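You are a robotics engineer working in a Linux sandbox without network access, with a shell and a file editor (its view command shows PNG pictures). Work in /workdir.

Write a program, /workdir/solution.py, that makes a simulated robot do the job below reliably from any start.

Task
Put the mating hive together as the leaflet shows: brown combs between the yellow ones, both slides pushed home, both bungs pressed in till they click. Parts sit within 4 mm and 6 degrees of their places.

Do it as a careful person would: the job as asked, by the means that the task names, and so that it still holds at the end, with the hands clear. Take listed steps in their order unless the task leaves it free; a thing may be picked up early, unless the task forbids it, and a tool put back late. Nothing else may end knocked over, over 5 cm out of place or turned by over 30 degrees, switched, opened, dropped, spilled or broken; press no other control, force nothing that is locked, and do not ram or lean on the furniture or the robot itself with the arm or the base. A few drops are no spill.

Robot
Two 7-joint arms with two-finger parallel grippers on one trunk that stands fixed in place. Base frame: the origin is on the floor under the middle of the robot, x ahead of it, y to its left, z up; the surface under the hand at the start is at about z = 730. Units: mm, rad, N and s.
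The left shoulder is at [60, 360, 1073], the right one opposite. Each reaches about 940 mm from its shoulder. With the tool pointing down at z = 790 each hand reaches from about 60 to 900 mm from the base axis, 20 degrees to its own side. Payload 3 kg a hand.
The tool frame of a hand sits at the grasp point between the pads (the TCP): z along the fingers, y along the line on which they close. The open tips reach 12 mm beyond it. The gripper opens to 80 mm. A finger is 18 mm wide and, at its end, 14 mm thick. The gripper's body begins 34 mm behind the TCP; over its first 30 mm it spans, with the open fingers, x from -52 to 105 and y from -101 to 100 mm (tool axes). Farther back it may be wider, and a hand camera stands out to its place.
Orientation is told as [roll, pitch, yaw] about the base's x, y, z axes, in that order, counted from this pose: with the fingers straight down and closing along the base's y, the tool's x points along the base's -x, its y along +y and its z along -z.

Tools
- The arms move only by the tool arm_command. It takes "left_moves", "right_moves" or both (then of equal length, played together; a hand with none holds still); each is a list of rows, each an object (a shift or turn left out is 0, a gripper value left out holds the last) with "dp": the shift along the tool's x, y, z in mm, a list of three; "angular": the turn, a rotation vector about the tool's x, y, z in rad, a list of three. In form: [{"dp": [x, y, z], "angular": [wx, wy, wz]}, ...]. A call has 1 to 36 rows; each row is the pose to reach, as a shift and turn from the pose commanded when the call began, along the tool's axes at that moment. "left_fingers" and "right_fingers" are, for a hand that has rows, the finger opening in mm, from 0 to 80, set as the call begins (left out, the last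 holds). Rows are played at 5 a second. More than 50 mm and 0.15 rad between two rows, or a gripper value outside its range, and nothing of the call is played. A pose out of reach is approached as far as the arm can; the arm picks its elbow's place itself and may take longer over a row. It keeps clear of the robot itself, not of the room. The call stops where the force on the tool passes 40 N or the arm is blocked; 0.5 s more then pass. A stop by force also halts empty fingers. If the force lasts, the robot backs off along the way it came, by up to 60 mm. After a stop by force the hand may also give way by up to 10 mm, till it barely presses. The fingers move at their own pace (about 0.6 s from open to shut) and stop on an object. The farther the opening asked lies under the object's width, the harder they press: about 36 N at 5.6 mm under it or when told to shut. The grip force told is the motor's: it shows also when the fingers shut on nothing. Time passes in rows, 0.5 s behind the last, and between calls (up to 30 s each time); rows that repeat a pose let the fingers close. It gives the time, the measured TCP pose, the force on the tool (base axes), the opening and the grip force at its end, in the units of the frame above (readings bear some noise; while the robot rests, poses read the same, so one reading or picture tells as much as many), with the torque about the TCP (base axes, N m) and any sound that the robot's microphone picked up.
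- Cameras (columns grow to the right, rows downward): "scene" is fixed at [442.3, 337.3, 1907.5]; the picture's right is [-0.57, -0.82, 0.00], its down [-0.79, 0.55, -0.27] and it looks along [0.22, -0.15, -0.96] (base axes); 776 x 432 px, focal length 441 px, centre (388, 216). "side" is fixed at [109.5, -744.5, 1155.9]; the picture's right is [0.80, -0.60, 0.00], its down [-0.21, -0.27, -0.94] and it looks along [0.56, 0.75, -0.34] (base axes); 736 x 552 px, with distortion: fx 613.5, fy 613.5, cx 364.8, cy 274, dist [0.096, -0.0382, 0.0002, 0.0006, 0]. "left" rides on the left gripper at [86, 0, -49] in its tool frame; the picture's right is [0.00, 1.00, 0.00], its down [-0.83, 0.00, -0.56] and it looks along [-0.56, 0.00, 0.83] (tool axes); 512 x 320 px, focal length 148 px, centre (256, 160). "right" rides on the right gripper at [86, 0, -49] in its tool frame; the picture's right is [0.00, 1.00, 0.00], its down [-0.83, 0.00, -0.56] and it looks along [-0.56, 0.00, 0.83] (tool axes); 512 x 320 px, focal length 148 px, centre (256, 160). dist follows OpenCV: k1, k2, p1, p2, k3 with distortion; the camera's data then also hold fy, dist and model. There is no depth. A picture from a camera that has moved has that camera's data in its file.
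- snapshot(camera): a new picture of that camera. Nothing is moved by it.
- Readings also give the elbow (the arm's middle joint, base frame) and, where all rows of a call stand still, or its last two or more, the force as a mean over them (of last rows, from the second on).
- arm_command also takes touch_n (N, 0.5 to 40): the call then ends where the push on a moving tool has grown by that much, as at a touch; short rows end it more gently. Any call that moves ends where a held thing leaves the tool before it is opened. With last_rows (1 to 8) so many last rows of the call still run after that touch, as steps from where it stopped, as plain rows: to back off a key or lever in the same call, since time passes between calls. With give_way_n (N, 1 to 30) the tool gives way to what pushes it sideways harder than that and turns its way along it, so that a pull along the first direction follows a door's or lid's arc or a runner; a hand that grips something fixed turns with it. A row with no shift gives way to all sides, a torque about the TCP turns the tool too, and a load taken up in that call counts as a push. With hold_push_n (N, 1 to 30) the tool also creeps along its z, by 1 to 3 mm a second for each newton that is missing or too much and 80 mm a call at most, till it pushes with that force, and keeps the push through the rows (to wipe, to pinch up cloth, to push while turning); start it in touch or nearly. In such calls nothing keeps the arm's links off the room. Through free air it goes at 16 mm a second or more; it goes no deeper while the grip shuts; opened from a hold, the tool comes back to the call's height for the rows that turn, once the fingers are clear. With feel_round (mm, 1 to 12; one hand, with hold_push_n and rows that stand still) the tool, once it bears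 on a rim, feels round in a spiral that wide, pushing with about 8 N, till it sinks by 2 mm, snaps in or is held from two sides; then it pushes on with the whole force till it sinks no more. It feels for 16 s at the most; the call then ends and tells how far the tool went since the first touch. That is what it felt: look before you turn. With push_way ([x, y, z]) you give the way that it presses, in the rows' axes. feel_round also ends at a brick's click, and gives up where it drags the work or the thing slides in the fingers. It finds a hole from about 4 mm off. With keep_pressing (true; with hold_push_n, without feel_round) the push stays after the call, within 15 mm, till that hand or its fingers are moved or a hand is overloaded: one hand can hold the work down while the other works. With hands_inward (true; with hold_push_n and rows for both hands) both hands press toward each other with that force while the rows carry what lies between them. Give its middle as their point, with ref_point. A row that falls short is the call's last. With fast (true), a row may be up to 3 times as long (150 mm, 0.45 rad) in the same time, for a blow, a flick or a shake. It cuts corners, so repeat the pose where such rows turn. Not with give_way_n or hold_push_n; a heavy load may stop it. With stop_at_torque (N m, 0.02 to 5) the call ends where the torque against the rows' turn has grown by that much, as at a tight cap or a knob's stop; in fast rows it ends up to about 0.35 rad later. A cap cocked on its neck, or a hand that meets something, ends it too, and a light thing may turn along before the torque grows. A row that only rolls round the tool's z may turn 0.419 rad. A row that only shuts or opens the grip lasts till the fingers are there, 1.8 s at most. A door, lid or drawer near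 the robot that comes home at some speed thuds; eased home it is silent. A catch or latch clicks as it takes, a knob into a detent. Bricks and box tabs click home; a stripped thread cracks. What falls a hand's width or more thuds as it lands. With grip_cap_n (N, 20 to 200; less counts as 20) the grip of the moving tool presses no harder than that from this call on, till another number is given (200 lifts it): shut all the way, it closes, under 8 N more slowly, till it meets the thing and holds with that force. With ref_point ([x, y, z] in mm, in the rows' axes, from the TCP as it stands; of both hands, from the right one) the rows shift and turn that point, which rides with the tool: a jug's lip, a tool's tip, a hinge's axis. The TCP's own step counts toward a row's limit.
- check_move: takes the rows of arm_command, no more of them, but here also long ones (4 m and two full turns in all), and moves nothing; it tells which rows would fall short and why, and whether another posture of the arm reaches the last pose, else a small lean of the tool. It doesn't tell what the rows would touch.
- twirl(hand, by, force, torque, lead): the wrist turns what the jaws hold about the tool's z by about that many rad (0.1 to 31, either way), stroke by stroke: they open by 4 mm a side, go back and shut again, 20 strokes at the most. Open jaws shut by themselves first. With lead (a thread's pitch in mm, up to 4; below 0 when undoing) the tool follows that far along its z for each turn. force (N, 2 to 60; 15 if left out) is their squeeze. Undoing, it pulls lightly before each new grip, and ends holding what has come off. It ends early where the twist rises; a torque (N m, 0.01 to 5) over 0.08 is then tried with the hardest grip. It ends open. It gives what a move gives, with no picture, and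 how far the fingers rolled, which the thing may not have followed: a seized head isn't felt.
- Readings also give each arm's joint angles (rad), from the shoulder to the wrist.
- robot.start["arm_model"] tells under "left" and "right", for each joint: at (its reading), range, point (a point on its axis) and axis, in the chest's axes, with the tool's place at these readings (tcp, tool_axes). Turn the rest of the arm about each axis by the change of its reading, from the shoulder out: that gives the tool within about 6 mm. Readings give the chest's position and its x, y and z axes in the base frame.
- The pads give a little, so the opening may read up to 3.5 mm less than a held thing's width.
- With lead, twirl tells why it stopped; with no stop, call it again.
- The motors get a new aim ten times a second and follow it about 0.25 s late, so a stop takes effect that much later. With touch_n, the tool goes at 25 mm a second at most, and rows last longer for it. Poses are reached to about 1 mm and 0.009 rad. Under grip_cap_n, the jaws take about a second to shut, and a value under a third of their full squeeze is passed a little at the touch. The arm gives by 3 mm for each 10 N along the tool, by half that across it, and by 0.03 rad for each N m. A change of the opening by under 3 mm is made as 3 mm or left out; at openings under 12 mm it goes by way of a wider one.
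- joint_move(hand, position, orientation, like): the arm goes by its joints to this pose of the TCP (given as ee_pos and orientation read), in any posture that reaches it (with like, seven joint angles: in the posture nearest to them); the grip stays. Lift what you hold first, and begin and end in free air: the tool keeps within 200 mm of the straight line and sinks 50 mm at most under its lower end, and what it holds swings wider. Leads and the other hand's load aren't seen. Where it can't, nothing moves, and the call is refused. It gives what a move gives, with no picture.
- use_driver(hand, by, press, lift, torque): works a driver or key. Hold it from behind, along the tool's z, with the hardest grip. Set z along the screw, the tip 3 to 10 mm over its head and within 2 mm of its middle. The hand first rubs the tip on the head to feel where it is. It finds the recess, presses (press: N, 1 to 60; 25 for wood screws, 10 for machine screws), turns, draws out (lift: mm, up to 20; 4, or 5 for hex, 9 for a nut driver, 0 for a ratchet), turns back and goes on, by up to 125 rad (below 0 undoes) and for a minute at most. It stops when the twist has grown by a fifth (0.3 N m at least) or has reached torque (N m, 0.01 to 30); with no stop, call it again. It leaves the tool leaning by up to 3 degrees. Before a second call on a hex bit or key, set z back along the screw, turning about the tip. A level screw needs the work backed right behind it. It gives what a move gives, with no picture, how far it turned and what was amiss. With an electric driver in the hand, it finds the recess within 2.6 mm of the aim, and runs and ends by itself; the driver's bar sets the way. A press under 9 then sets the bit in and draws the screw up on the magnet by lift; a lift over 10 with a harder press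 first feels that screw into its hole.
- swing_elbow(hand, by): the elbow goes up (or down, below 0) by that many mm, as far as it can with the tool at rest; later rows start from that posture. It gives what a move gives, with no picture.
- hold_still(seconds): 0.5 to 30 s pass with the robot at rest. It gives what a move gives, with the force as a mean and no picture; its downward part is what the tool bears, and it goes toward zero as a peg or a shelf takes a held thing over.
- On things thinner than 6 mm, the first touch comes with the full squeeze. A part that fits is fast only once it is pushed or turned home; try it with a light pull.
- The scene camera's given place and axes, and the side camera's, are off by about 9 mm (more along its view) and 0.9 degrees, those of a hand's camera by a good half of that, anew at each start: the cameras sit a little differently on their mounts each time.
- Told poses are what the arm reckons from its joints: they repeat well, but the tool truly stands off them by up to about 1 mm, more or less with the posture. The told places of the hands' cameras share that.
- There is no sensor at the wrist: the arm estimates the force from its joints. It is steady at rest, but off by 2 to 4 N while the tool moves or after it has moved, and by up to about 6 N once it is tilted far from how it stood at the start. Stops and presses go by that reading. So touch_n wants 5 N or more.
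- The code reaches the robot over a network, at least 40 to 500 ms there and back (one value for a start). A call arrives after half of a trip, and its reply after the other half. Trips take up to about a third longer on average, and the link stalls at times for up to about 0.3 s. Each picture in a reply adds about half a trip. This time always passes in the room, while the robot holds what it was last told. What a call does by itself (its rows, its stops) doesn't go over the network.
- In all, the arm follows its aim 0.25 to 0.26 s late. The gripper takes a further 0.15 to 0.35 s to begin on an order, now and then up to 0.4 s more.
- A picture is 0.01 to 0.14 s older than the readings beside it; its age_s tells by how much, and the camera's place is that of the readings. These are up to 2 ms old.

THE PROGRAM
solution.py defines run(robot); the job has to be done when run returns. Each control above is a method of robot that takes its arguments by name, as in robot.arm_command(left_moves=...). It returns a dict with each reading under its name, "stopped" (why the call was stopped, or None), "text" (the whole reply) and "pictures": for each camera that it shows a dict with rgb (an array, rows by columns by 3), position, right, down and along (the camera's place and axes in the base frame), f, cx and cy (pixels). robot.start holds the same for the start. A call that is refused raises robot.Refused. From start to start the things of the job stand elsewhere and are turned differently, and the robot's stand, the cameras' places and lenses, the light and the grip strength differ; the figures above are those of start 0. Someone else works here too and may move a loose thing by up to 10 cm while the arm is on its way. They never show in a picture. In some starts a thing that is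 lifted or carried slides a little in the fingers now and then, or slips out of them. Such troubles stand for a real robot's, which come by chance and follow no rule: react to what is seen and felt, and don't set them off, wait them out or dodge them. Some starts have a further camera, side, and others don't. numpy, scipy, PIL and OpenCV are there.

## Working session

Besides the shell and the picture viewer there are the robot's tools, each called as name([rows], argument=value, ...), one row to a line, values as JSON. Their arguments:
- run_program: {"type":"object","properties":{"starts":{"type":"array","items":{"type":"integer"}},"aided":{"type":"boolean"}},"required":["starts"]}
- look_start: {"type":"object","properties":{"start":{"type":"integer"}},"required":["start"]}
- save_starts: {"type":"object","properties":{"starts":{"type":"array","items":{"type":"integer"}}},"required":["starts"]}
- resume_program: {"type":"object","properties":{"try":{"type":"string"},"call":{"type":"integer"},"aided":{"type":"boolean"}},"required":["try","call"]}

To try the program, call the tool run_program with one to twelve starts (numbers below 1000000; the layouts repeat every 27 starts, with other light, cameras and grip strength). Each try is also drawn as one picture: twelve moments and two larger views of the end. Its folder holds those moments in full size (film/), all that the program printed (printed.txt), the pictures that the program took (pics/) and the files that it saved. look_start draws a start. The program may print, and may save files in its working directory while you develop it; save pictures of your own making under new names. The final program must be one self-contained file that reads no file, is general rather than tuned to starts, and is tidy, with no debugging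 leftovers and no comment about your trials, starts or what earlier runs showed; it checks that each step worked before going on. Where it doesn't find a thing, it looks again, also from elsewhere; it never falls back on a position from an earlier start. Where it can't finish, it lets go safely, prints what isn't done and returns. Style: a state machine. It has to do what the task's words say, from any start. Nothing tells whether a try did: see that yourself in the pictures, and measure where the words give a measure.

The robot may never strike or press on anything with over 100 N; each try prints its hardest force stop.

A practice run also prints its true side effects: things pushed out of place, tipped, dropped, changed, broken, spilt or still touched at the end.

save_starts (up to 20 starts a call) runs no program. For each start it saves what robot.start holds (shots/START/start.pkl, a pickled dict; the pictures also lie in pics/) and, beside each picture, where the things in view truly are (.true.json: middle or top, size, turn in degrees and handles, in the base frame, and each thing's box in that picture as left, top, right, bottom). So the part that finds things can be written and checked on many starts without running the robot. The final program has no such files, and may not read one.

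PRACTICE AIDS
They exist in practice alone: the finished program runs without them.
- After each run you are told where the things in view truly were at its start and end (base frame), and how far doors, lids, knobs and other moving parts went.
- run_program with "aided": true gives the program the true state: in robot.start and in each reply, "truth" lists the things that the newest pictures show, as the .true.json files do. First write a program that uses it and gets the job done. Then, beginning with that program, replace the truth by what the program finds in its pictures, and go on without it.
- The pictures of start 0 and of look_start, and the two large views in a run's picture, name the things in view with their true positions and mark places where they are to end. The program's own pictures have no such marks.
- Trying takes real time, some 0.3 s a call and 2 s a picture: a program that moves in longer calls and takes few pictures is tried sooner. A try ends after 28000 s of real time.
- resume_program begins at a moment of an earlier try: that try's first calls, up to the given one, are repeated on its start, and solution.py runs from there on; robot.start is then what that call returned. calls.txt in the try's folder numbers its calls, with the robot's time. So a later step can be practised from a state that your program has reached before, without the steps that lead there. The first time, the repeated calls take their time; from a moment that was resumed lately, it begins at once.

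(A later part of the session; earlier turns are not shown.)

```bash
cd /workdir && ls -la . src dev tools && wc -l src/*.py dev/*.py && cat mk
```

```text
.:
total 92
drwxr-xr-x 10 agent agent  4096 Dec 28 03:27 .
drwxr-xr-x 22 root  root   4096 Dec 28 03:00 ..
drwxr-xr-x  2 agent agent  4096 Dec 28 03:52 dev
-rwxr-xr-x  1 agent agent    83 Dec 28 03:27 mk
drwxr-xr-x  2 agent agent  4096 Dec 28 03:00 pics
drwxr-xr-x 25 agent agent  4096 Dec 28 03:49 runs
drwxr-xr-x 32 agent agent  4096 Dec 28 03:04 shots
-rw-r--r--  1 agent agent 43176 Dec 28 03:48 solution.py
drwxr-xr-x  2 agent agent  4096 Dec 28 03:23 src
drwxr-xr-x  3 agent agent  4096 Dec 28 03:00 start0
drwxr-xr-x  2 agent agent  4096 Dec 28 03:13 tools
drwxr-xr-x  2 agent agent  4096 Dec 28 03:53 v

dev:
total 88
drwxr-xr-x  2 agent agent 4096 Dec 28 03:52 .
drwxr-xr-x 10 agent agent 4096 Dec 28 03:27 ..
-rw-r--r--  1 agent agent 2494 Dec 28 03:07 base0.py
-rw-r--r--  1 agent agent 1290 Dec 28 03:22 col.py
-rw-r--r--  1 agent agent 1127 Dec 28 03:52 col2.py
-rw-r--r--  1 agent agent  926 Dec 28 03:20 dbg.py
-rw-r--r--  1 agent agent 4227 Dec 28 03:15 dims.py
-rw-r--r--  1 agent agent  585 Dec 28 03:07 e1.py
-rw-r--r--  1 agent agent 1411 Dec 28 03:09 e2.py
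-rw-r--r--  1 agent agent 1125 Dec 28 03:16 e3.py
-rw-r--r--  1 agent agent  731 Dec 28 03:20 e4.py
-rw-r--r--  1 agent agent 1793 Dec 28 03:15 env.py
-rw-r--r--  1 agent agent 1399 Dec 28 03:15 fitdims.py
-rw-r--r--  1 agent agent 2621 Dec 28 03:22 lib.py
-rw-r--r--  1 agent agent 1849 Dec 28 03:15 m1.py
-rw-r--r--  1 agent agent  521 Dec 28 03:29 show.py
-rw-r--r--  1 agent agent 1189 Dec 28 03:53 t_find.py
-rw-r--r--  1 agent agent 1013 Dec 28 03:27 x1.py
-rw-r--r--  1 agent agent 1027 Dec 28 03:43 x2.py
-rw-r--r--  1 agent agent 1196 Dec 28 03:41 x3.py
-rw-r--r--  1 agent agent 1627 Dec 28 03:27 xb.py

src:
total 56
drwxr-xr-x  2 agent agent  4096 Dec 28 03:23 .
drwxr-xr-x 10 agent agent  4096 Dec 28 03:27 ..
-rw-r--r--  1 agent agent  7770 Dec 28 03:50 a_geom.py
-rw-r--r--  1 agent agent  5994 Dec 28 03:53 b_model.py
-rw-r--r--  1 agent agent 10881 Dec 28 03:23 c_fit.py
-rw-r--r--  1 agent agent 11793 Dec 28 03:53 d_find.py
-rw-r--r--  1 agent agent  7526 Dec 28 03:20 e_arm.py

tools:
total 28
drwxr-xr-x  2 agent agent 4096 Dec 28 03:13 .
drwxr-xr-x 10 agent agent 4096 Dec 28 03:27 ..
-rw-r--r--  1 agent agent 2699 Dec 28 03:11 ba.py
-rw-r--r--  1 agent agent  796 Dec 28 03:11 mont.py
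-rw-r--r--  1 agent agent 2099 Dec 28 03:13 ortho.py
-rw-r--r--  1 agent agent  599 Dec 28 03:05 summ.py
-rw-r--r--  1 agent agent  890 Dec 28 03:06 summ2.py
  200 src/a_geom.py
   88 src/b_model.py
  186 src/c_fit.py
  208 src/d_find.py
  162 src/e_arm.py
   48 dev/base0.py
   18 dev/col.py
   13 dev/col2.py
   19 dev/dbg.py
   50 dev/dims.py
   14 dev/e1.py
   18 dev/e2.py
   20 dev/e3.py
   12 dev/e4.py
   31 dev/env.py
   21 dev/fitdims.py
   41 dev/lib.py
   27 dev/m1.py
    7 dev/show.py
   18 dev/t_find.py
   16 dev/x1.py
   15 dev/x2.py
   17 dev/x3.py
   30 dev/xb.py
 1279 total
#!/bin/bash
cd /workdir; cat src/[a-y]*.py dev/dbg.py dev/xb.py "$@" > solution.py
```

```bash
cd /workdir && cat src/a_geom.py src/b_model.py
```

```text
"""Assembles the mating hive in the order of its leaflet.

Every part has a small polyhedral model.  The parts are found by colour in the
cameras' pictures, measured by fitting the models' edges, gripped in a way that
is both within reach and clear of the neighbours, guided in under the eyes of
both hand cameras, and measured again where they sit.  Units: mm, N, degrees.
"""
import itertools

import cv2
import numpy as np
from scipy.spatial import ConvexHull
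from scipy.spatial.transform import Rotation

HANDS = ("left", "right")
TABLE = 730.0
UP = np.array([0.0, 0.0, 1.0])


# ------------------------------------------------------------------ geometry

def shift(x=0.0, y=0.0, z=0.0):
    T = np.eye(4)
    T[:3, 3] = x, y, z
    return T


def turn(axis, degrees):
    T = np.eye(4)
    i, j = {"x": (1, 2), "y": (2, 0), "z": (0, 1)}[axis]
    T[i, i] = T[j, j] = np.cos(np.radians(degrees))
    T[j, i] = np.sin(np.radians(degrees))
    T[i, j] = -T[j, i]
    return T


def frame(position, axes):
    T = shift(*position)
    T[:3, :3] = Rotation.from_matrix(axes).as_matrix()
    return T


def twist(step):
    """The pose for a shift step[:3] and a rotation vector step[3:] (rad)."""
    T = shift(*step[:3])
    T[:3, :3] = Rotation.from_rotvec(step[3:]).as_matrix()
    return T


def untwist(T):
    return np.r_[T[:3, 3], Rotation.from_matrix(T[:3, :3]).as_rotvec()]


def inverse(T):
    out = np.eye(4)
    out[:3, :3] = T[:3, :3].T
    out[:3, 3] = -T[:3, :3].T @ T[:3, 3]
    return out


def apply(T, points):
    return np.asarray(points, float) @ T[:3, :3].T + T[:3, 3]


def unit(v):
    v = np.asarray(v, float)
    return v / np.maximum(np.linalg.norm(v, axis=-1, keepdims=True), 1e-9)


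def on_table(x, y, yaw):
    return shift(x, y, TABLE) @ turn("z", yaw)


def yaw_of(T):
    return np.degrees(np.arctan2(T[1, 0], T[0, 0]))


def lean_of(T):
    return np.degrees(np.arccos(np.clip(T[2, 2], -1, 1)))


def wrap(degrees):
    return (degrees + 180) % 360 - 180


def apart(A, B):
    """Distance and angle between two poses."""
    cosine = (np.trace(A[:3, :3].T @ B[:3, :3]) - 1) / 2
    return np.linalg.norm(A[:3, 3] - B[:3, 3]), np.degrees(np.arccos(np.clip(cosine, -1, 1)))


def between(A, B, share):
    """The pose that share of the way from A to B."""
    T = A @ twist(np.r_[0, 0, 0, untwist(inverse(A) @ B)[3:] * share])
    T[:3, 3] = A[:3, 3] + (B[:3, 3] - A[:3, 3]) * share
    return T


def box(colour, x, y, z):
    return colour, np.array(list(itertools.product(x, y, z)), float)


def prism(colour, axis, span, outline):
    """A convex outline drawn out along one axis."""
    return colour, np.array([np.insert(np.array(p, float), axis, s) for s in span for p in outline])


def disc(colour, x, y, radius, z, sides=20):
    a = np.arange(sides) * 2 * np.pi / sides
    return prism(colour, 2, z, np.c_[x + radius * np.cos(a), y + radius * np.sin(a)])


def mirrored(axis, *solids):
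    flip = np.where(np.arange(3) == axis, -1, 1)
    return list(solids) + [(colour, corners * flip) for colour, corners in solids]


class Shape:
    """A union of convex solids, each of one colour, with points along its edges and on its faces."""

    def __init__(self, solids, spacing=3.0):
        self.solids = [corners for _, corners in solids]
        self.corners = np.vstack(self.solids)
        self.low, self.high = self.corners.min(0), self.corners.max(0)
        self.middle = (self.low + self.high) / 2
        self.colours = np.array([COLOURS.index(colour) for colour, _ in solids])
        faces, edges, skin, first = [], [], [], 0
        for _, corners in solids:
            planes = []
            for plane in ConvexHull(corners).equations:
                if all(plane[:3] @ known[:3] < 0.99999 for known in planes):
                    planes.append(plane)
            planes = np.array(planes)
            touch = abs(corners @ planes[:, :3].T + planes[:, 3]) < 0.02
            for i, j in itertools.combinations(range(len(corners)), 2):
                shared = np.flatnonzero(touch[i] & touch[j])
                if len(shared) >= 2:
                    count = max(1, int(np.linalg.norm(corners[i] - corners[j]) / spacing))
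                    edges += [(first + i, first + j, (k + 0.5) / count, *planes[shared[:2], :3].ravel())
                              for k in range(count)]
            skin += [self._face_points(corners[touch[:, k]], planes, k, len(faces)) for k in range(len(planes))]
            faces.append(planes)
            first += len(corners)
        self.planes = np.vstack(faces)
        self.starts = np.cumsum([0] + [len(planes) for planes in faces[:-1]])
        self.owner = np.repeat(np.arange(len(faces)), [len(planes) for planes in faces])
        edges = np.array(edges)
        a, b = self.corners[edges[:, 0].astype(int)], self.corners[edges[:, 1].astype(int)]
        points = a + (b - a) * edges[:, 2:3]
        sides = edges[:, 3:].reshape(-1, 2, 3)
        bare = (self.distance(points + 0.3 * unit(sides.sum(1))) > 0.02)
        self.edge_source = edges[bare, :3]
        self.edge_points, self.edge_ways, self.edge_sides = points[bare], unit(b - a)[bare], sides[bare]
        self.edge_lots = (np.arange(bare.sum()) * 0.618034) % 1
        self.spacing = spacing
        skin = np.vstack(skin)
        skin = skin[self.distance(skin[:, :3] + 0.5 * skin[:, 3:6]) > 0.1]
        self.skin, self.skin_normals = skin[:, :3], skin[:, 3:6]
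        self.skin_colours = self.colours[skin[:, 6].astype(int)]
        self.shell = np.vstack([self.corners, self.edge_points[self.edge_lots < 0.4], self.skin[::3]])

    @staticmethod
    def _face_points(corners, planes, k, solid, pitch=7.0):
        normal, middle = planes[k, :3], corners.mean(0)
        u = unit(np.cross(normal, np.eye(3)[np.argmin(abs(normal))]))
        v = np.cross(normal, u)
        grid = []
        for way in (u, v):
            reach = (corners - middle) @ way
            count = max(1, round(np.ptp(reach) / pitch))
            grid.append(reach.min() + (np.arange(count) + 0.5) / count * np.ptp(reach))
        points = np.array([middle + a * u + b * v for a in grid[0] for b in grid[1]])
        points = points[(points @ planes[:, :3].T + planes[:, 3]).max(1) < 0.05]
        return np.c_[points, np.tile(np.r_[normal, solid], (len(points), 1))]

    def distance(self, points):
        """Signed distance of points from the shape; never more than the true one."""
        heights = points @ self.planes[:, :3].T + self.planes[:, 3]
        return np.maximum.reduceat(heights, self.starts, axis=1).min(1)

    def cast(self, origin, ways):
        """For rays from one origin: the range to the first hit (inf for none) and the face hit."""
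        ways = np.where(abs(ways) < 1e-9, 1e-9, ways)
        near, far = (self.low - origin) / ways, (self.high - origin) / ways
        leave = np.maximum(near, far).min(1)
        rays = np.flatnonzero((np.minimum(near, far).max(1) <= leave) & (leave > 0))
        reach, face = np.full(len(ways), np.inf), np.zeros(len(ways), int)
        if len(rays):
            slope = (ways[rays] @ self.planes[:, :3].T).astype(np.float32)
            slope[slope == 0] = 1e-9
            t = -(self.planes[:, :3] @ origin + self.planes[:, 3]).astype(np.float32) / slope
            entries = np.where(slope < 0, t, -np.inf)
            enter = np.maximum.reduceat(entries, self.starts, axis=1)
            leave = np.minimum.reduceat(np.where(slope > 0, t, np.inf), self.starts, axis=1)
            enter[(enter > leave) | (enter <= 0)] = np.inf
            solid = enter.argmin(1)
            reach[rays] = enter[np.arange(len(rays)), solid]
            face[rays] = np.where(self.owner == solid[:, None], entries, -np.inf).argmax(1)
        return reach, face


# -------------------------------------------------------------------- models

# Each paint against the bench, in logarithms: brightness, red less green, blue less green; then their spreads.
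PAINTS = {"table": ((-0.03, -0.02, -0.03), (0.32, 0.07, 0.10)), "blue": ((0.30, -0.59, 0.50), (0.50, 0.10, 0.10)),
          "red": ((-0.05, 0.42, 0.14), (0.40, 0.16, 0.12)), "green": ((-0.15, -0.62, 0.00), (0.40, 0.20, 0.13)),
          "white": ((0.70, -0.34, 0.31), (0.35, 0.07, 0.08)), "wood": ((0.60, -0.16, -0.02), (0.22, 0.07, 0.09)),
          "brown": ((-0.20, 0.02, 0.03), (0.50, 0.08, 0.14)), "cork": ((0.15, -0.04, -0.03), (0.20, 0.06, 0.08)),
          "pine": ((0.40, -0.07, 0.00), (0.25, 0.04, 0.07)), "dark": ((-1.00, 0.00, -0.15), (0.50, 0.20, 0.25))}
COLOURS = list(PAINTS) + ["metal", "any", "robot"]
ROBOT = COLOURS.index("robot")
TO_PAINT = np.array([[1 / 3, 1, 0], [1 / 3, -1, -1], [1 / 3, 0, 1]])
TINTS = np.array([mean for mean, _ in PAINTS.values()] + [[np.nan] * 3] * 3) @ np.linalg.inv(TO_PAINT)

# The body's x runs from the entrance to the feeder; the floor slide goes in from its -y side.
NOTCHES = [-103.5 + 35 * k for k in range(5)]
GROOVE = 62.0
HOLES = (-80.0, 80.0)
RACK_SLOTS = [shift(x, 0, 18) for x in (-80, -40, 0, 40, 80)]
BLOCK_SLOTS = [shift(x, 0, 6) for x in (-25, 25)]


def make_shapes():
    teeth = [(-122, NOTCHES[0] - 9.2)] + [(x + 9.2, x + 25.8) for x in NOTCHES[:-1]] + [(NOTCHES[-1] + 9.2, 54)]
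    pegs = [(-97.5, -89.3), (89.3, 97.5)] + [(x + 9.3, x + 30.7) for x in (-80, -40, 0, 40)]
    solids = {
        "body": [box("wood", (-136, 136), (-69, 69), (0, 8)), box("wood", (-171.5, -136), (-49.7, 49.7), (0, 16.5)),
                 box("any", (-122, 122), (-55, 55), (13, 17)), box("dark", (-100, 100), (-69.03, -68), (8, 12.8)),
                 box("dark", (-136.03, -135), (-23, 23), (16.5, 30))]
        + mirrored(0, box("blue", (122, 136), (-69, 69), (8, 125)))
        + mirrored(1, box("blue", (-122, 122), (55, 69), (8, 111)), box("blue", (-122, 122), (62, 69), (111, 125)),
                   box("metal", (-145, -142), (25, 36), (16.5, 69.5)), box("metal", (-142, -136), (31, 36), (16.5, 69.5)),
                   box("wood", (GROOVE - 6, GROOVE - 3), (49, 55), (17, 110)),
                   box("wood", (GROOVE + 3, GROOVE + 6), (49, 55), (17, 110)),
                   *[box("metal", x, (55.6, 62), (111, 117)) for x in teeth]),
        "floor": [prism("white", 2, (0, 3.5), [(-98, 0), (98, 0), (98, 121.5), (92, 127.5), (-92, 127.5), (-98, 121.5)]),
                  box("wood", (-105.5, 105.5), (-7.5, 0), (0, 14.5)), box("wood", (-11.3, 11.3), (-31.3, -7.5), (0, 19.3))],
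        "gate": [box("red", (-2, 2), (-29.8, 29.8), (0, 74)), box("red", (-23.6, -2), (-7.6, 7.6), (57, 74))],
        "grid": [box("green", (-1.9, 1.9), (-54, 54), (0, 104))],
        "feeder": [box("white", (-21.4, 21.4), (-4, 4), (80, 98)), box("any", (-22, 22), (-50, 50), (0, 3))]
        + mirrored(0, box("white", (21.4, 23.7), (-49.5, 49.5), (0, 98)))
        + mirrored(1, prism("white", 2, (0, 98), [(-23.7, 49.5), (23.7, 49.5), (21.5, 51.7), (-21.5, 51.7)])),
        "comb": [box("brown", (-8, 8), (-61, 61), (82, 92)), box("brown", (-7.4, 7.4), (-50, 50), (0, 82))],
        "foundation": [box("wood", (-8, 8), (-61, 61), (82, 92)), box("wood", (-7.4, 7.4), (-50, 50), (0, 82))],
        "crown": [box("wood", (-136, 136), (-69, 69), (0, 6)), box("wood", (-27, 27), (-7.3, 7.3), (6, 25))]
        + [disc("dark", x, 0, 13, (1, 6.03)) for x in HOLES],
        "bung": [disc("cork", 0, 0, 16.8, (9, 22.7)), disc("cork", 0, 0, 11.5, (0, 9))],
        "roof": [box("wood", (-152, 152), (-8.8, 8.8), (66, 89.3)),
                 prism("blue", 0, (-146, 146), [(-78, 0), (78, 0), (78, 34), (0, 66.5), (-78, 34)])]
        + mirrored(1, prism("red", 0, (-152.5, 152.5), [(0, 71), (88.2, 34), (88.2, 30.4), (0, 67.4)])),
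        "block": [box("pine", (-44.8, 44.8), (-64.8, 64.8), (0, 6)), box("pine", (-22.2, 22.2), (-64.8, 64.8), (6, 25.7))]
        + mirrored(0, box("pine", (27.8, 44.8), (-64.8, 64.8), (6, 25.7))),
        "rack": [box("pine", (-99.6, 99.6), (-69, 69), (0, 6))]
        + mirrored(1, box("pine", (-99.6, 99.6), (55.3, 69), (6, 100)), box("pine", (-99.6, 99.6), (63, 69), (100, 106.5)),
                   *[box("pine", x, (55.6, 62), (100, 106)) for x in pegs]),
        "leaflet": [prism("white", 0, (-210, 210), [(0, 2), (125.5, 271), (128, 270), (2.5, 1)])],
    }
    return {kind: Shape(parts) for kind, parts in solids.items()}


SHAPES = make_shapes()
FINGER = Shape([prism("robot", 0, (-9.5, 9.5), [(0, 12), (13, 12), (0, -9), (15, -9)]),
                prism("robot", 0, (-11, 11), [(3, -9), (15, -9), (12, -34), (28, -34)])], 4)
PALM = Shape([prism("robot", 1, (-102, 102), [(-20, -34), (20, -34), (31, -75), (-31, -75), (31, -100), (-31, -100)])], 6)
WRIST = Shape([disc("robot", 0, 0, 50, (-290, -95), 10), box("robot", (-52, -20), (-20, 20), (-95, -45)),
               prism("robot", 1, (-16, 16), [(97, -41), (75, -55), (108, -63), (90, -79)]),
               prism("robot", 1, (-7, 7), [(78, -60), (88, -77), (25, -92), (25, -106)])], 8)
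TOOL_DOWN = turn("y", 180)
CAMERA = frame([86, 0, -49], np.array([[0, 1, 0], [-0.828, 0, -0.561], [-0.561, 0, 0.828]]).T)


def hand_bodies(tool, opening, whole=True):
    """The shapes of a hand with their poses; its own camera has no view of the wrist."""
    fingers = [(FINGER, tool @ turn("z", side) @ shift(0, opening / 2, 0)) for side in (0, 180)]
    return fingers + [(PALM, tool)] + [(WRIST, tool)] * whole


class Thing:
    """A part or a fixture.  Its pose is in the base frame, or in the tool frame of the hand that holds it."""

    def __init__(self, kind, pose, rests=False, host=None):
        self.kind, self.shape, self.pose = kind, SHAPES[kind], pose
        self.rests, self.host, self.hand = rests, host, None
        self.match = self.seen = self.paint = 0.0

    @property
    def middle(self):
        return apply(self.pose, self.shape.middle)
```

```bash
cd /workdir && cat src/c_fit.py src/d_find.py
```

```text
# -------------------------------------------------------------------- seeing

class View:
    """One picture, its camera, and where the hands were when it was taken."""

    def __init__(self, camera, picture, mounts, tools, openings):
        self.camera, self.mounts, self.tools, self.openings = camera, mounts, tools, openings
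        self.rgb = cv2.GaussianBlur(np.asarray(picture["rgb"], np.float32), (0, 0), 0.5)
        self.told = frame(picture["position"], np.array([picture[k] for k in ("right", "down", "along")]).T)
        self.f, self.centre = picture["f"], np.array([picture["cx"], picture["cy"]]) - 0.5
        self.size = np.array(self.rgb.shape[1::-1])
        self._paints = None

    @property
    def pose(self):
        return self.told @ self.mounts[self.camera]

    def project(self, points):
        """Pixels of base-frame points, and which of them lie in the picture."""
        local = apply(inverse(self.pose), points)
        pixels = local[..., :2] / np.maximum(local[..., 2:], 1) * self.f + self.centre
        return pixels, (local[..., 2] > 15) & ((pixels > 3) & (pixels < self.size - 4)).all(-1)

    def rays(self, pixels):
        return unit(np.c_[(pixels - self.centre) / self.f, np.ones(len(pixels))] @ self.pose[:3, :3].T)

    def place(self, thing):
        return self.tools[thing.hand] @ thing.pose if thing.hand else thing.pose

    def cast(self, things, pixels):
        """Range, colour and surface normal that the models predict at these pixels."""
        origin, ways = self.pose[:3, 3], self.rays(pixels)
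        reach = (TABLE - origin[2]) / np.minimum(ways[:, 2], -1e-6)
        ground = origin + ways * reach[:, None]
        bench = (abs(ground[:, 0] - 900) < 360) & (abs(ground[:, 1]) < 560)
        colour, normal = np.where(bench, COLOURS.index("table"), COLOURS.index("any")), np.tile(UP, (len(ways), 1))
        reach += 10
        bodies = [(thing.shape, self.place(thing)) for thing in things]
        for hand in HANDS:
            bodies += hand_bodies(self.tools[hand], self.openings[hand], hand != self.camera)
        for shape, pose in bodies:
            t, face = shape.cast(apply(inverse(pose), origin), ways @ pose[:3, :3])
            hit = t < reach
            reach[hit], colour[hit] = t[hit], shape.colours[shape.owner[face[hit]]]
            normal[hit] = shape.planes[face[hit], :3] @ pose[:3, :3].T
        return reach, colour, normal

    @property
    def paints(self):
        """For each pixel: how likely each paint is, then the log brightness, then whether no hand hides it."""
        if self._paints is None:
            coarse = np.stack(np.meshgrid(*(np.arange(1.5, n, 4) for n in self.size)), -1)
            colour = self.cast([], coarse.reshape(-1, 2))[1].reshape(coarse.shape[:2])
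            free = cv2.erode((colour != ROBOT).astype(np.float32), np.ones((3, 3)))
            logs = np.log(self.rgb + 6) @ TO_PAINT.astype(np.float32)
            bench = read(logs, coarse)[(colour == 0) & (free > 0)]
            typical = np.array([4.2, 0.46, -0.47])
            for width in (0.15, 0.08, 0.05, 0.05):
                weight = np.exp(-0.5 * (((bench - typical) / [6 * width, width, 1.5 * width]) ** 2).sum(1))
                typical = (weight @ bench + typical) / (weight.sum() + 1)
            logs -= typical
            odds = np.stack([np.exp(-0.5 * (((logs - np.float32(mean)) / np.float32(spread)) ** 2).sum(2))
                             for mean, spread in PAINTS.values()], 2)
            rivals = odds[..., :COLOURS.index("brown")].sum(2, keepdims=True) + 0.01
            free = cv2.resize(free, tuple(self.size), interpolation=cv2.INTER_NEAREST)
            self._paints = [np.ascontiguousarray(layer) for layer in
                            np.dstack([np.minimum(odds / rivals, 1), logs[..., 0], free]).transpose(2, 0, 1)]
        return self._paints


def read(image, pixels):
    """Interpolated values of an image at pixels (an array of rows by columns by 2)."""
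    return cv2.remap(image, pixels.astype(np.float32), None, cv2.INTER_LINEAR, borderMode=cv2.BORDER_REPLICATE)


def hue_weighted(contrast):
    """Shade changes brightness but hardly the hue, so the hue counts for more."""
    grey = contrast.mean(-1, keepdims=True)
    return grey + 2.5 * (contrast - grey)


class Edges:
    """The model edges of one thing that a view should show, and the picture's edges next to each."""

    def __init__(self, view, thing, things, span):
        self.view, self.thing = view, thing
        shape, pose, eye = thing.shape, view.place(thing), view.pose[:3, 3]
        points = apply(pose, shape.edge_points)
        pixels, inside = view.project(points)
        along = view.project(apply(pose, shape.edge_points + 0.1 * shape.edge_ways))[0] - pixels
        facing = np.einsum("nkj,nj->nk", shape.edge_sides, apply(inverse(pose), eye) - shape.edge_points) > 0
        sharp = (shape.edge_sides[:, 0] * shape.edge_sides[:, 1]).sum(1) < 0.85
        pitch = np.linalg.norm(along, axis=1) * 10 * shape.spacing
        index = np.flatnonzero(inside & facing.any(1) & (sharp | ~facing.all(1)) & (shape.edge_lots * 3 < pitch))
        across = unit(along[index]) @ np.array([[0, 1], [-1, 0]])
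        pixels = pixels[index]
        reach, colour, normal = view.cast(things, np.vstack([pixels - 0.8 * across, pixels + 0.8 * across, pixels]))
        reach, colour, normal = reach.reshape(3, -1), colour.reshape(3, -1), normal.reshape(3, -1, 3)
        depth = np.linalg.norm(points[index] - eye, axis=1)
        differ = (colour[0] != colour[1]) | ((normal[0] * normal[1]).sum(1) < 0.85)
        keep = (reach[2] > depth - 1.0) & (reach[:2].max(0) > depth - 8) & differ & (colour != ROBOT).all(0)
        self.index, self.across, self.pixels = index[keep], across[keep], pixels[keep]
        self.points, self.colours = shape.edge_points[self.index], colour[:2, keep]
        self.trust = np.where(self.colours[0] != self.colours[1], 1.0, 0.5)
        if len(self.index):
            self._search(span)

    def _search(self, span):
        steps = np.arange(-span - 1.5, span + 1.6, 0.5)
        line = self.pixels[:, None] + steps[:, None] * self.across[:, None]
        along = (self.across @ np.array([[0, -1], [1, 0]]))[:, None]
        profile = sum(read(self.view.rgb, line + k * along) for k in (-1, 0, 1)) / 3
        rise = profile[:, 4:] + profile[:, 3:-1] - profile[:, 1:-3] - profile[:, :-4]
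        contrast = hue_weighted(rise / (2 * profile.mean(1, keepdims=True) + 30))
        strength = np.linalg.norm(contrast, axis=2)
        expected = hue_weighted(TINTS[self.colours[1]] - TINTS[self.colours[0]])
        known = np.nan_to_num(np.linalg.norm(expected, axis=1)) > 0.2
        agree = np.einsum("nsc,nc->ns", unit(contrast), unit(np.nan_to_num(expected)))
        merit = strength / (strength + 0.15) * np.where(known[:, None], np.clip(0.55 + agree, 0.08, 1), 0.8)
        before, here, after = strength[:, :-2], strength[:, 1:-1], strength[:, 2:]
        merit = np.where((here > before) & (here >= after) & (here > 0.04), merit[:, 1:-1], 0)
        place = steps[3:-3] + 0.25 * np.clip((before - after) / np.minimum(before - 2 * here + after, -1e-9), -1, 1)
        best = np.argsort(-merit, axis=1)[:, :5]
        self.merits, self.offsets = np.take_along_axis(merit, best, 1), np.take_along_axis(place, best, 1)

    def pull(self, blur):
        """How far each model edge should move across itself (px), how sure that is, and its slopes."""
        view, thing = self.view, self.thing
        to_camera = inverse(view.pose) @ view.place(thing)
        local = apply(to_camera, self.points)
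        pixels = local[:, :2] / local[:, 2:] * view.f + view.centre
        misses = self.offsets - ((pixels - self.pixels) * self.across).sum(1, keepdims=True)
        odds = self.merits ** 2 * np.exp(-0.5 * (misses / blur) ** 2)
        total = odds.sum(1)
        miss = (odds * misses).sum(1) / (total + 1e-12)
        slope = np.c_[self.across, -(self.across * local[:, :2]).sum(1) / local[:, 2]] * view.f / local[:, 2:]
        own = slope @ to_camera[:3, :3]
        by_pose = np.c_[own, np.cross(self.points - thing.shape.middle, own)]
        return miss, self.trust * total / (total + 0.12), by_pose, -np.c_[slope, np.cross(local, slope)]


def stiffness(pose, shift_spread, turn_spread):
    """A prior on a pose, in its own axes, from spreads (mm, degrees) along and about the outer axes."""
    axes = np.kron(np.eye(2), pose[:3, :3])
    spread = np.r_[np.broadcast_to(shift_spread, 3), np.radians(np.broadcast_to(turn_spread, 3))]
    return axes.T @ np.diag(spread ** -2.0) @ axes


def fit(priors, views, things, spans=(6, 3, 2), cameras=()):
    """Moves the things in priors (thing: stiffness), and the named cameras' mounts, onto the pictures' edges."""
    loose = list(priors)
    centres = [shift(*thing.shape.middle) for thing in loose]
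    anchors = [inverse(thing.pose @ centre) for thing, centre in zip(loose, centres)]
    slot = {key: slice(6 * k, 6 * k + 6) for k, key in enumerate(loose + list(cameras))}
    mounts = views[0].mounts
    for span in spans:
        groups = [Edges(view, thing, things, span) for view in views for thing in loose]
        groups = [group for group in groups if len(group.index)]
        for blur in np.geomspace(span / 2, max(span / 5, 0.6), 6):
            A, b = np.zeros((6 * len(slot), 6 * len(slot))), np.zeros(6 * len(slot))
            for thing, anchor, centre in zip(loose, anchors, centres):
                A[slot[thing], slot[thing]] = priors[thing]
                b[slot[thing]] = -priors[thing] @ untwist(anchor @ thing.pose @ centre)
            for camera in cameras:
                A[slot[camera], slot[camera]] = stiffness(np.eye(4), 5, 0.6)
                b[slot[camera]] = -A[slot[camera], slot[camera]] @ untwist(mounts[camera])
            for group in groups:
                miss, weight, slopes, by_camera = group.pull(blur)
                where = np.r_[slot[group.thing]]
                if group.view.camera in cameras:
                    slopes, where = np.c_[slopes, by_camera], np.r_[where, slot[group.view.camera]]
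                weighted = slopes.T * weight / (2 * blur) ** 2
                A[np.ix_(where, where)] += weighted @ slopes
                b[where] += weighted @ miss
            step = np.linalg.solve(A, b)
            for thing, centre in zip(loose, centres):
                thing.pose = thing.pose @ centre @ twist(step[slot[thing]]) @ inverse(centre)
            for camera in cameras:
                mounts[camera] = mounts[camera] @ twist(step[slot[camera]])
    for thing in loose:
        mine = [group for group in groups if group.thing is thing]
        thing.seen = sum(group.trust.sum() for group in mine)
        thing.match = sum(group.pull(0.8)[1].sum() for group in mine) / max(thing.seen, 8)
    return groups



# ------------------------------------------------------------------- finding

CELL = 4.0
MAP_X, MAP_Y = np.arange(440, 1240, CELL), np.arange(-800, 800, CELL)
TELLING = [COLOURS.index(name) for name in ("blue", "red", "green", "white", "wood", "brown")]
MAIN_PAINT = {"body": "blue", "roof": "red", "gate": "red", "grid": "green", "floor": "white", "feeder": "white",
              "leaflet": "white", "crown": "wood", "foundation": "wood", "comb": "brown"}
HALF_TURN = turn("z", 180)
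GATE_RESTS = (90.0, -69.0)


def resting(kind, attitude, height=0.0):
    """The pose of a part in that attitude, its middle over the origin and its lowest corner at that height."""
    shape = SHAPES[kind]
    pose = attitude @ shift(*-shape.middle)
    return shift(z=height - apply(pose, shape.corners)[:, 2].min()) @ pose


def about(point, rotation):
    return shift(*point) @ rotation @ shift(*-np.asarray(point, float))


def loose(thing):
    """The prior for a thing that may have shifted on what it stands on."""
    if thing.rests:
        return stiffness(thing.pose, (10, 10, 0.05), (0.03, 0.03, 5))
    if thing.host:
        return stiffness(thing.pose, (2, 2, 1), 1.5)
    return stiffness(thing.pose, (8, 8, 4), 8)


def paint_match(thing, views, things):
    """The share of a thing's visible faces that show their paint, each paint counting alike."""
    shape, tally = thing.shape, np.zeros((len(COLOURS), 2))
    for view in views:
        pose, eye = view.place(thing), view.pose[:3, 3]
        points, normals = apply(pose, shape.skin), shape.skin_normals @ pose[:3, :3].T
        pixels, inside = view.project(points)
        inside &= (normals * unit(eye - points)).sum(1) > 0.25
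        inside &= np.isin(shape.skin_colours, TELLING) & (
            (shape.skin_colours != COLOURS.index("wood")) | (normals[:, 2] > 0.5))
        index = np.flatnonzero(inside)
        index = index[view.cast(things, pixels[index])[0] > np.linalg.norm(points[index] - eye, axis=1) - 1]
        for colour in np.unique(shape.skin_colours[index]):
            mine = pixels[index[shape.skin_colours[index] == colour]]
            tally[colour] += read(view.paints[colour], mine[None]).sum(), len(mine)
    weight = np.minimum(tally[:, 1], 10)
    return float((weight @ (tally[:, 0] / np.maximum(tally[:, 1], 1)) + 0.5) / (weight.sum() + 1))


def nearest_views(views, thing, count):
    """The views that show the thing from nearest."""
    def remoteness(view):
        middle = apply(view.place(thing), thing.shape.middle)
        return np.linalg.norm(view.pose[:3, 3] - middle) / view.f + 10 * (not view.project(middle)[1])

    return sorted(views, key=remoteness)[:count]


class Finder:
    """Searches the bench for things, leaving out what the things already known account for."""

    def __init__(self, views, known=()):
        self.views, self.known, self.layers = views, [], {}
        self.open = [view.paints[-1].copy() for view in views]
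        for thing in known:
            self.account_for(thing)

    def account_for(self, thing):
        self.known.append(thing)
        self.layers = {}
        for view, mask in zip(self.views, self.open):
            for corners in thing.shape.solids:
                points = apply(view.place(thing), corners)
                if apply(inverse(view.pose), points)[:, 2].min() > 5:
                    outline = cv2.convexHull(np.clip(view.project(points)[0], -9999, 9999).round().astype(np.int32))
                    cv2.fillConvexPoly(mask, outline, 0)
                    cv2.polylines(mask, [outline], True, 0, 3)

    def _sample(self, channel, height, cell=CELL, fill=1):
        """One channel of every view on a level plane, with gaps up to fill px closed, and how much each view counts."""
        axes = [np.arange(axis[0], axis[-1] + CELL, cell) for axis in (MAP_X, MAP_Y)]
        grid = np.stack(np.meshgrid(*axes, [TABLE + height], indexing="ij"), -1)[:, :, 0]
        for view, mask in zip(self.views, self.open):
            pixels, inside = view.project(grid)
            way = view.pose[:3, 3] - grid
            steepness = way[..., 2] ** 2 / np.einsum("ijk,ijk->ij", way, way)
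            image = cv2.morphologyEx(view.paints[channel], cv2.MORPH_CLOSE, np.ones((fill, fill)))
            yield read(image, pixels), read(mask, pixels) * inside * steepness ** 2

    def _layer(self, colour, height, fill):
        step = 8 if fill == 1 else 16
        key = colour, step * round(height / step), CELL, fill
        if key not in self.layers:
            samples = list(self._sample(*key))
            layer = sum(value * weight for value, weight in samples) / (sum(weight for _, weight in samples) + 0.02)
            self.layers[key] = np.pad(layer.astype(np.float32), 70)
        return self.layers[key]

    @staticmethod
    def _template(shape, rest, colour):
        """Points that should show the paint (weight over zero), and points round them that shouldn't."""
        def topmost(points):
            ways = unit(points - [0, 0, 1e4])
            reach, face = shape.cast(apply(inverse(rest), [0, 0, 1e4]), ways @ rest[:3, :3])
            return 1e4 + reach * ways[:, 2], np.where(np.isfinite(reach), shape.colours[shape.owner[face]], -1)

        points = apply(rest, shape.skin)
        on_top = (shape.skin_normals @ rest[2, :3] > 0.3) & (topmost(points)[0] < points[:, 2] + 1)
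        groups = [(points[on_top & (shape.skin_colours == colour)], 1.0)]
        if COLOURS[colour] != "wood":
            groups.append((points[shape.skin_colours == colour], 1.0))
        template = []
        for inner, weight in groups:
            outer = np.vstack([inner + step for step in ((11, 0, 0), (-11, 0, 0), (0, 11, 0), (0, -11, 0))])
            outer = outer[(topmost(outer)[1] != colour) | (topmost(outer)[0] < outer[:, 2] - 50)]
            for group, sign in ((inner, 1), (outer, -0.8)):
                group = group[np.random.default_rng(0).permutation(len(group))[:60]]
                template += [(*point, sign / len(group) / len(groups)) for point in group]
        return np.array(template)

    def guesses(self, kind, rest, near=None, count=2):
        """The poses, with their scores, at which the thing's main paint shows best."""
        colour = COLOURS.index(MAIN_PAINT[kind])
        template = self._template(SHAPES[kind], rest, colour)
        layers = [self._layer(colour, z, 21 if kind == "leaflet" else 1) for z in template[:, 2]]
        radius = np.hypot(template[:, 0], template[:, 1]).max()
        yaws = np.linspace(-180, 180, 4 * int(np.clip(radius / 6, 6, 24)), endpoint=False)
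        scores = np.zeros((len(yaws), len(MAP_X), len(MAP_Y)), np.float32)
        for score, yaw in zip(scores, yaws):
            cells = np.round(apply(turn("z", yaw), template[:, :3])[:, :2] / CELL).astype(int) + 70
            for (i, j), layer, weight in zip(cells, layers, template[:, 3].astype(np.float32)):
                score += weight * layer[i:i + len(MAP_X), j:j + len(MAP_Y)]
        if near is not None:
            scores[:, np.hypot(MAP_X[:, None] - near[0], MAP_Y - near[1]) > near[2]] = -1
        found = []
        for _ in range(count):
            k, i, j = np.unravel_index(scores.argmax(), scores.shape)
            found.append((float(scores[k, i, j]), on_table(MAP_X[i], MAP_Y[j], yaws[k]) @ rest))
            scores[abs(wrap(yaws - yaws[k])) < 40, max(i - 6, 0):i + 7, max(j - 6, 0):j + 7] = -1
        return found

    def discs(self, height, count=6):
        """Where a bung's head at that height shows best: a disc that is brighter than its rim all round."""
        total, weights = 0, 0
        ways = [(np.cos(a), np.sin(a)) for a in np.arange(12) * np.pi / 6]
        corks = self._sample(COLOURS.index("cork"), height, 2.0)
        for (bright, weight), (cork, _) in zip(self._sample(len(PAINTS), height, 2.0), corks):
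            bright = cv2.GaussianBlur(bright, (0, 0), 0.8)
            rim = sum(np.tanh((np.roll(bright, (round(6.5 * c), round(6.5 * s)), (0, 1))
                               - np.roll(bright, (round(10.5 * c), round(10.5 * s)), (0, 1))) / 0.08) for c, s in ways)
            weight = cv2.erode(weight, np.ones((17, 17)))
            total, weights = total + weight * rim / 12 * np.minimum(3 * cv2.blur(cork, (9, 9)), 1), weights + weight
        score = total / (weights + 0.3)
        found = []
        for _ in range(count):
            i, j = np.unravel_index(score.argmax(), score.shape)
            found.append((float(score[i, j]), on_table(MAP_X[0] + 2 * i, MAP_Y[0] + 2 * j, 0)))
            score[max(i - 12, 0):i + 13, max(j - 12, 0):j + 13] = -1
        return found

    def best(self, candidates, spans=(6, 3)):
        """The candidate that holds best once it is fitted, or None if none holds."""
        for thing in candidates:
            views = nearest_views(self.views, thing, 5)
            fit({thing: loose(thing)}, views, self.known + [thing], spans)
            thing.paint = paint_match(thing, views, self.known + [thing])
        return max((thing for thing in candidates if thing.match > 0.3 and thing.paint > 0.3), default=None,
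                   key=lambda thing: thing.match * thing.paint ** 0.5 * thing.seen ** 0.15 * (1 + 0.1 * thing.rests))

    def candidates(self, kind, attitude=np.eye(4), height=0.0, near=None, count=2):
        """Things of that kind and attitude, at the places where their paint shows best."""
        guesses = self.guesses(kind, resting(kind, attitude, height), near, count)
        return [Thing(kind, pose, rests=height == 0) for score, pose in guesses if score > max(0.6 * guesses[0][0], 0.08)]

    def find(self, kind, near=None):
        """One thing of that kind that isn't known yet, or None."""
        if kind == "bung":
            spots = [pose for score, pose in self.discs(22.7) if score > 0.5]
            return self.best([Thing(kind, pose, rests=True) for pose in spots
                              if near is None or np.hypot(*(pose[:2, 3] - near[:2])) < near[2]][:3], spans=(3, 2))
        if kind in ("rack", "block"):
            guest, slots = ("foundation", RACK_SLOTS) if kind == "rack" else ("grid", BLOCK_SLOTS)
            guests = self.candidates(guest, height=slots[0][2, 3], near=near, count=1)
            return self.best([Thing(kind, guest.pose @ inverse(slot), rests=True) for guest in guests for slot in slots])
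        if kind == "gate":
            found = [thing for angle in GATE_RESTS for thing in self.candidates(kind, turn("y", angle), near=near, count=4)]
            found += [thing for angle in (-45, 45) for thing in self.candidates(kind, turn("y", angle), 0.5, near)]
            return self.best(found + self.slotted(kind), spans=(5, 3, 2))
        if kind == "grid":
            return self.best(self.slotted(kind))
        found = self.candidates(kind, near=near, count=3 if kind == "leaflet" else 2)
        if kind == "body":
            found += [Thing(kind, thing.pose @ HALF_TURN, rests=True) for thing in found[:1]]
        return self.best(found, spans=(12, 6, 3) if kind == "leaflet" else (6, 3))

    def slotted(self, kind):
        """Candidates for a thin part that stands in the slotted block."""
        return [Thing(kind, block.pose @ slot @ flip, host=block) for block in self.known if block.kind == "block"
                for slot in BLOCK_SLOTS for flip in (np.eye(4), HALF_TURN)[:1 + (kind == "gate")]]

    def frames(self, rack):
        """The five frames in the rack: the two palest are the yellow ones."""
        frames = [Thing("foundation", rack.pose @ slot, host=rack) for slot in RACK_SLOTS]
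        frames.sort(key=lambda one: paint_match(one, nearest_views(self.views, one, 4), self.known + [one]))
        return [Thing("comb", one.pose, host=rack) for one in frames[:3]] + frames[3:]
```

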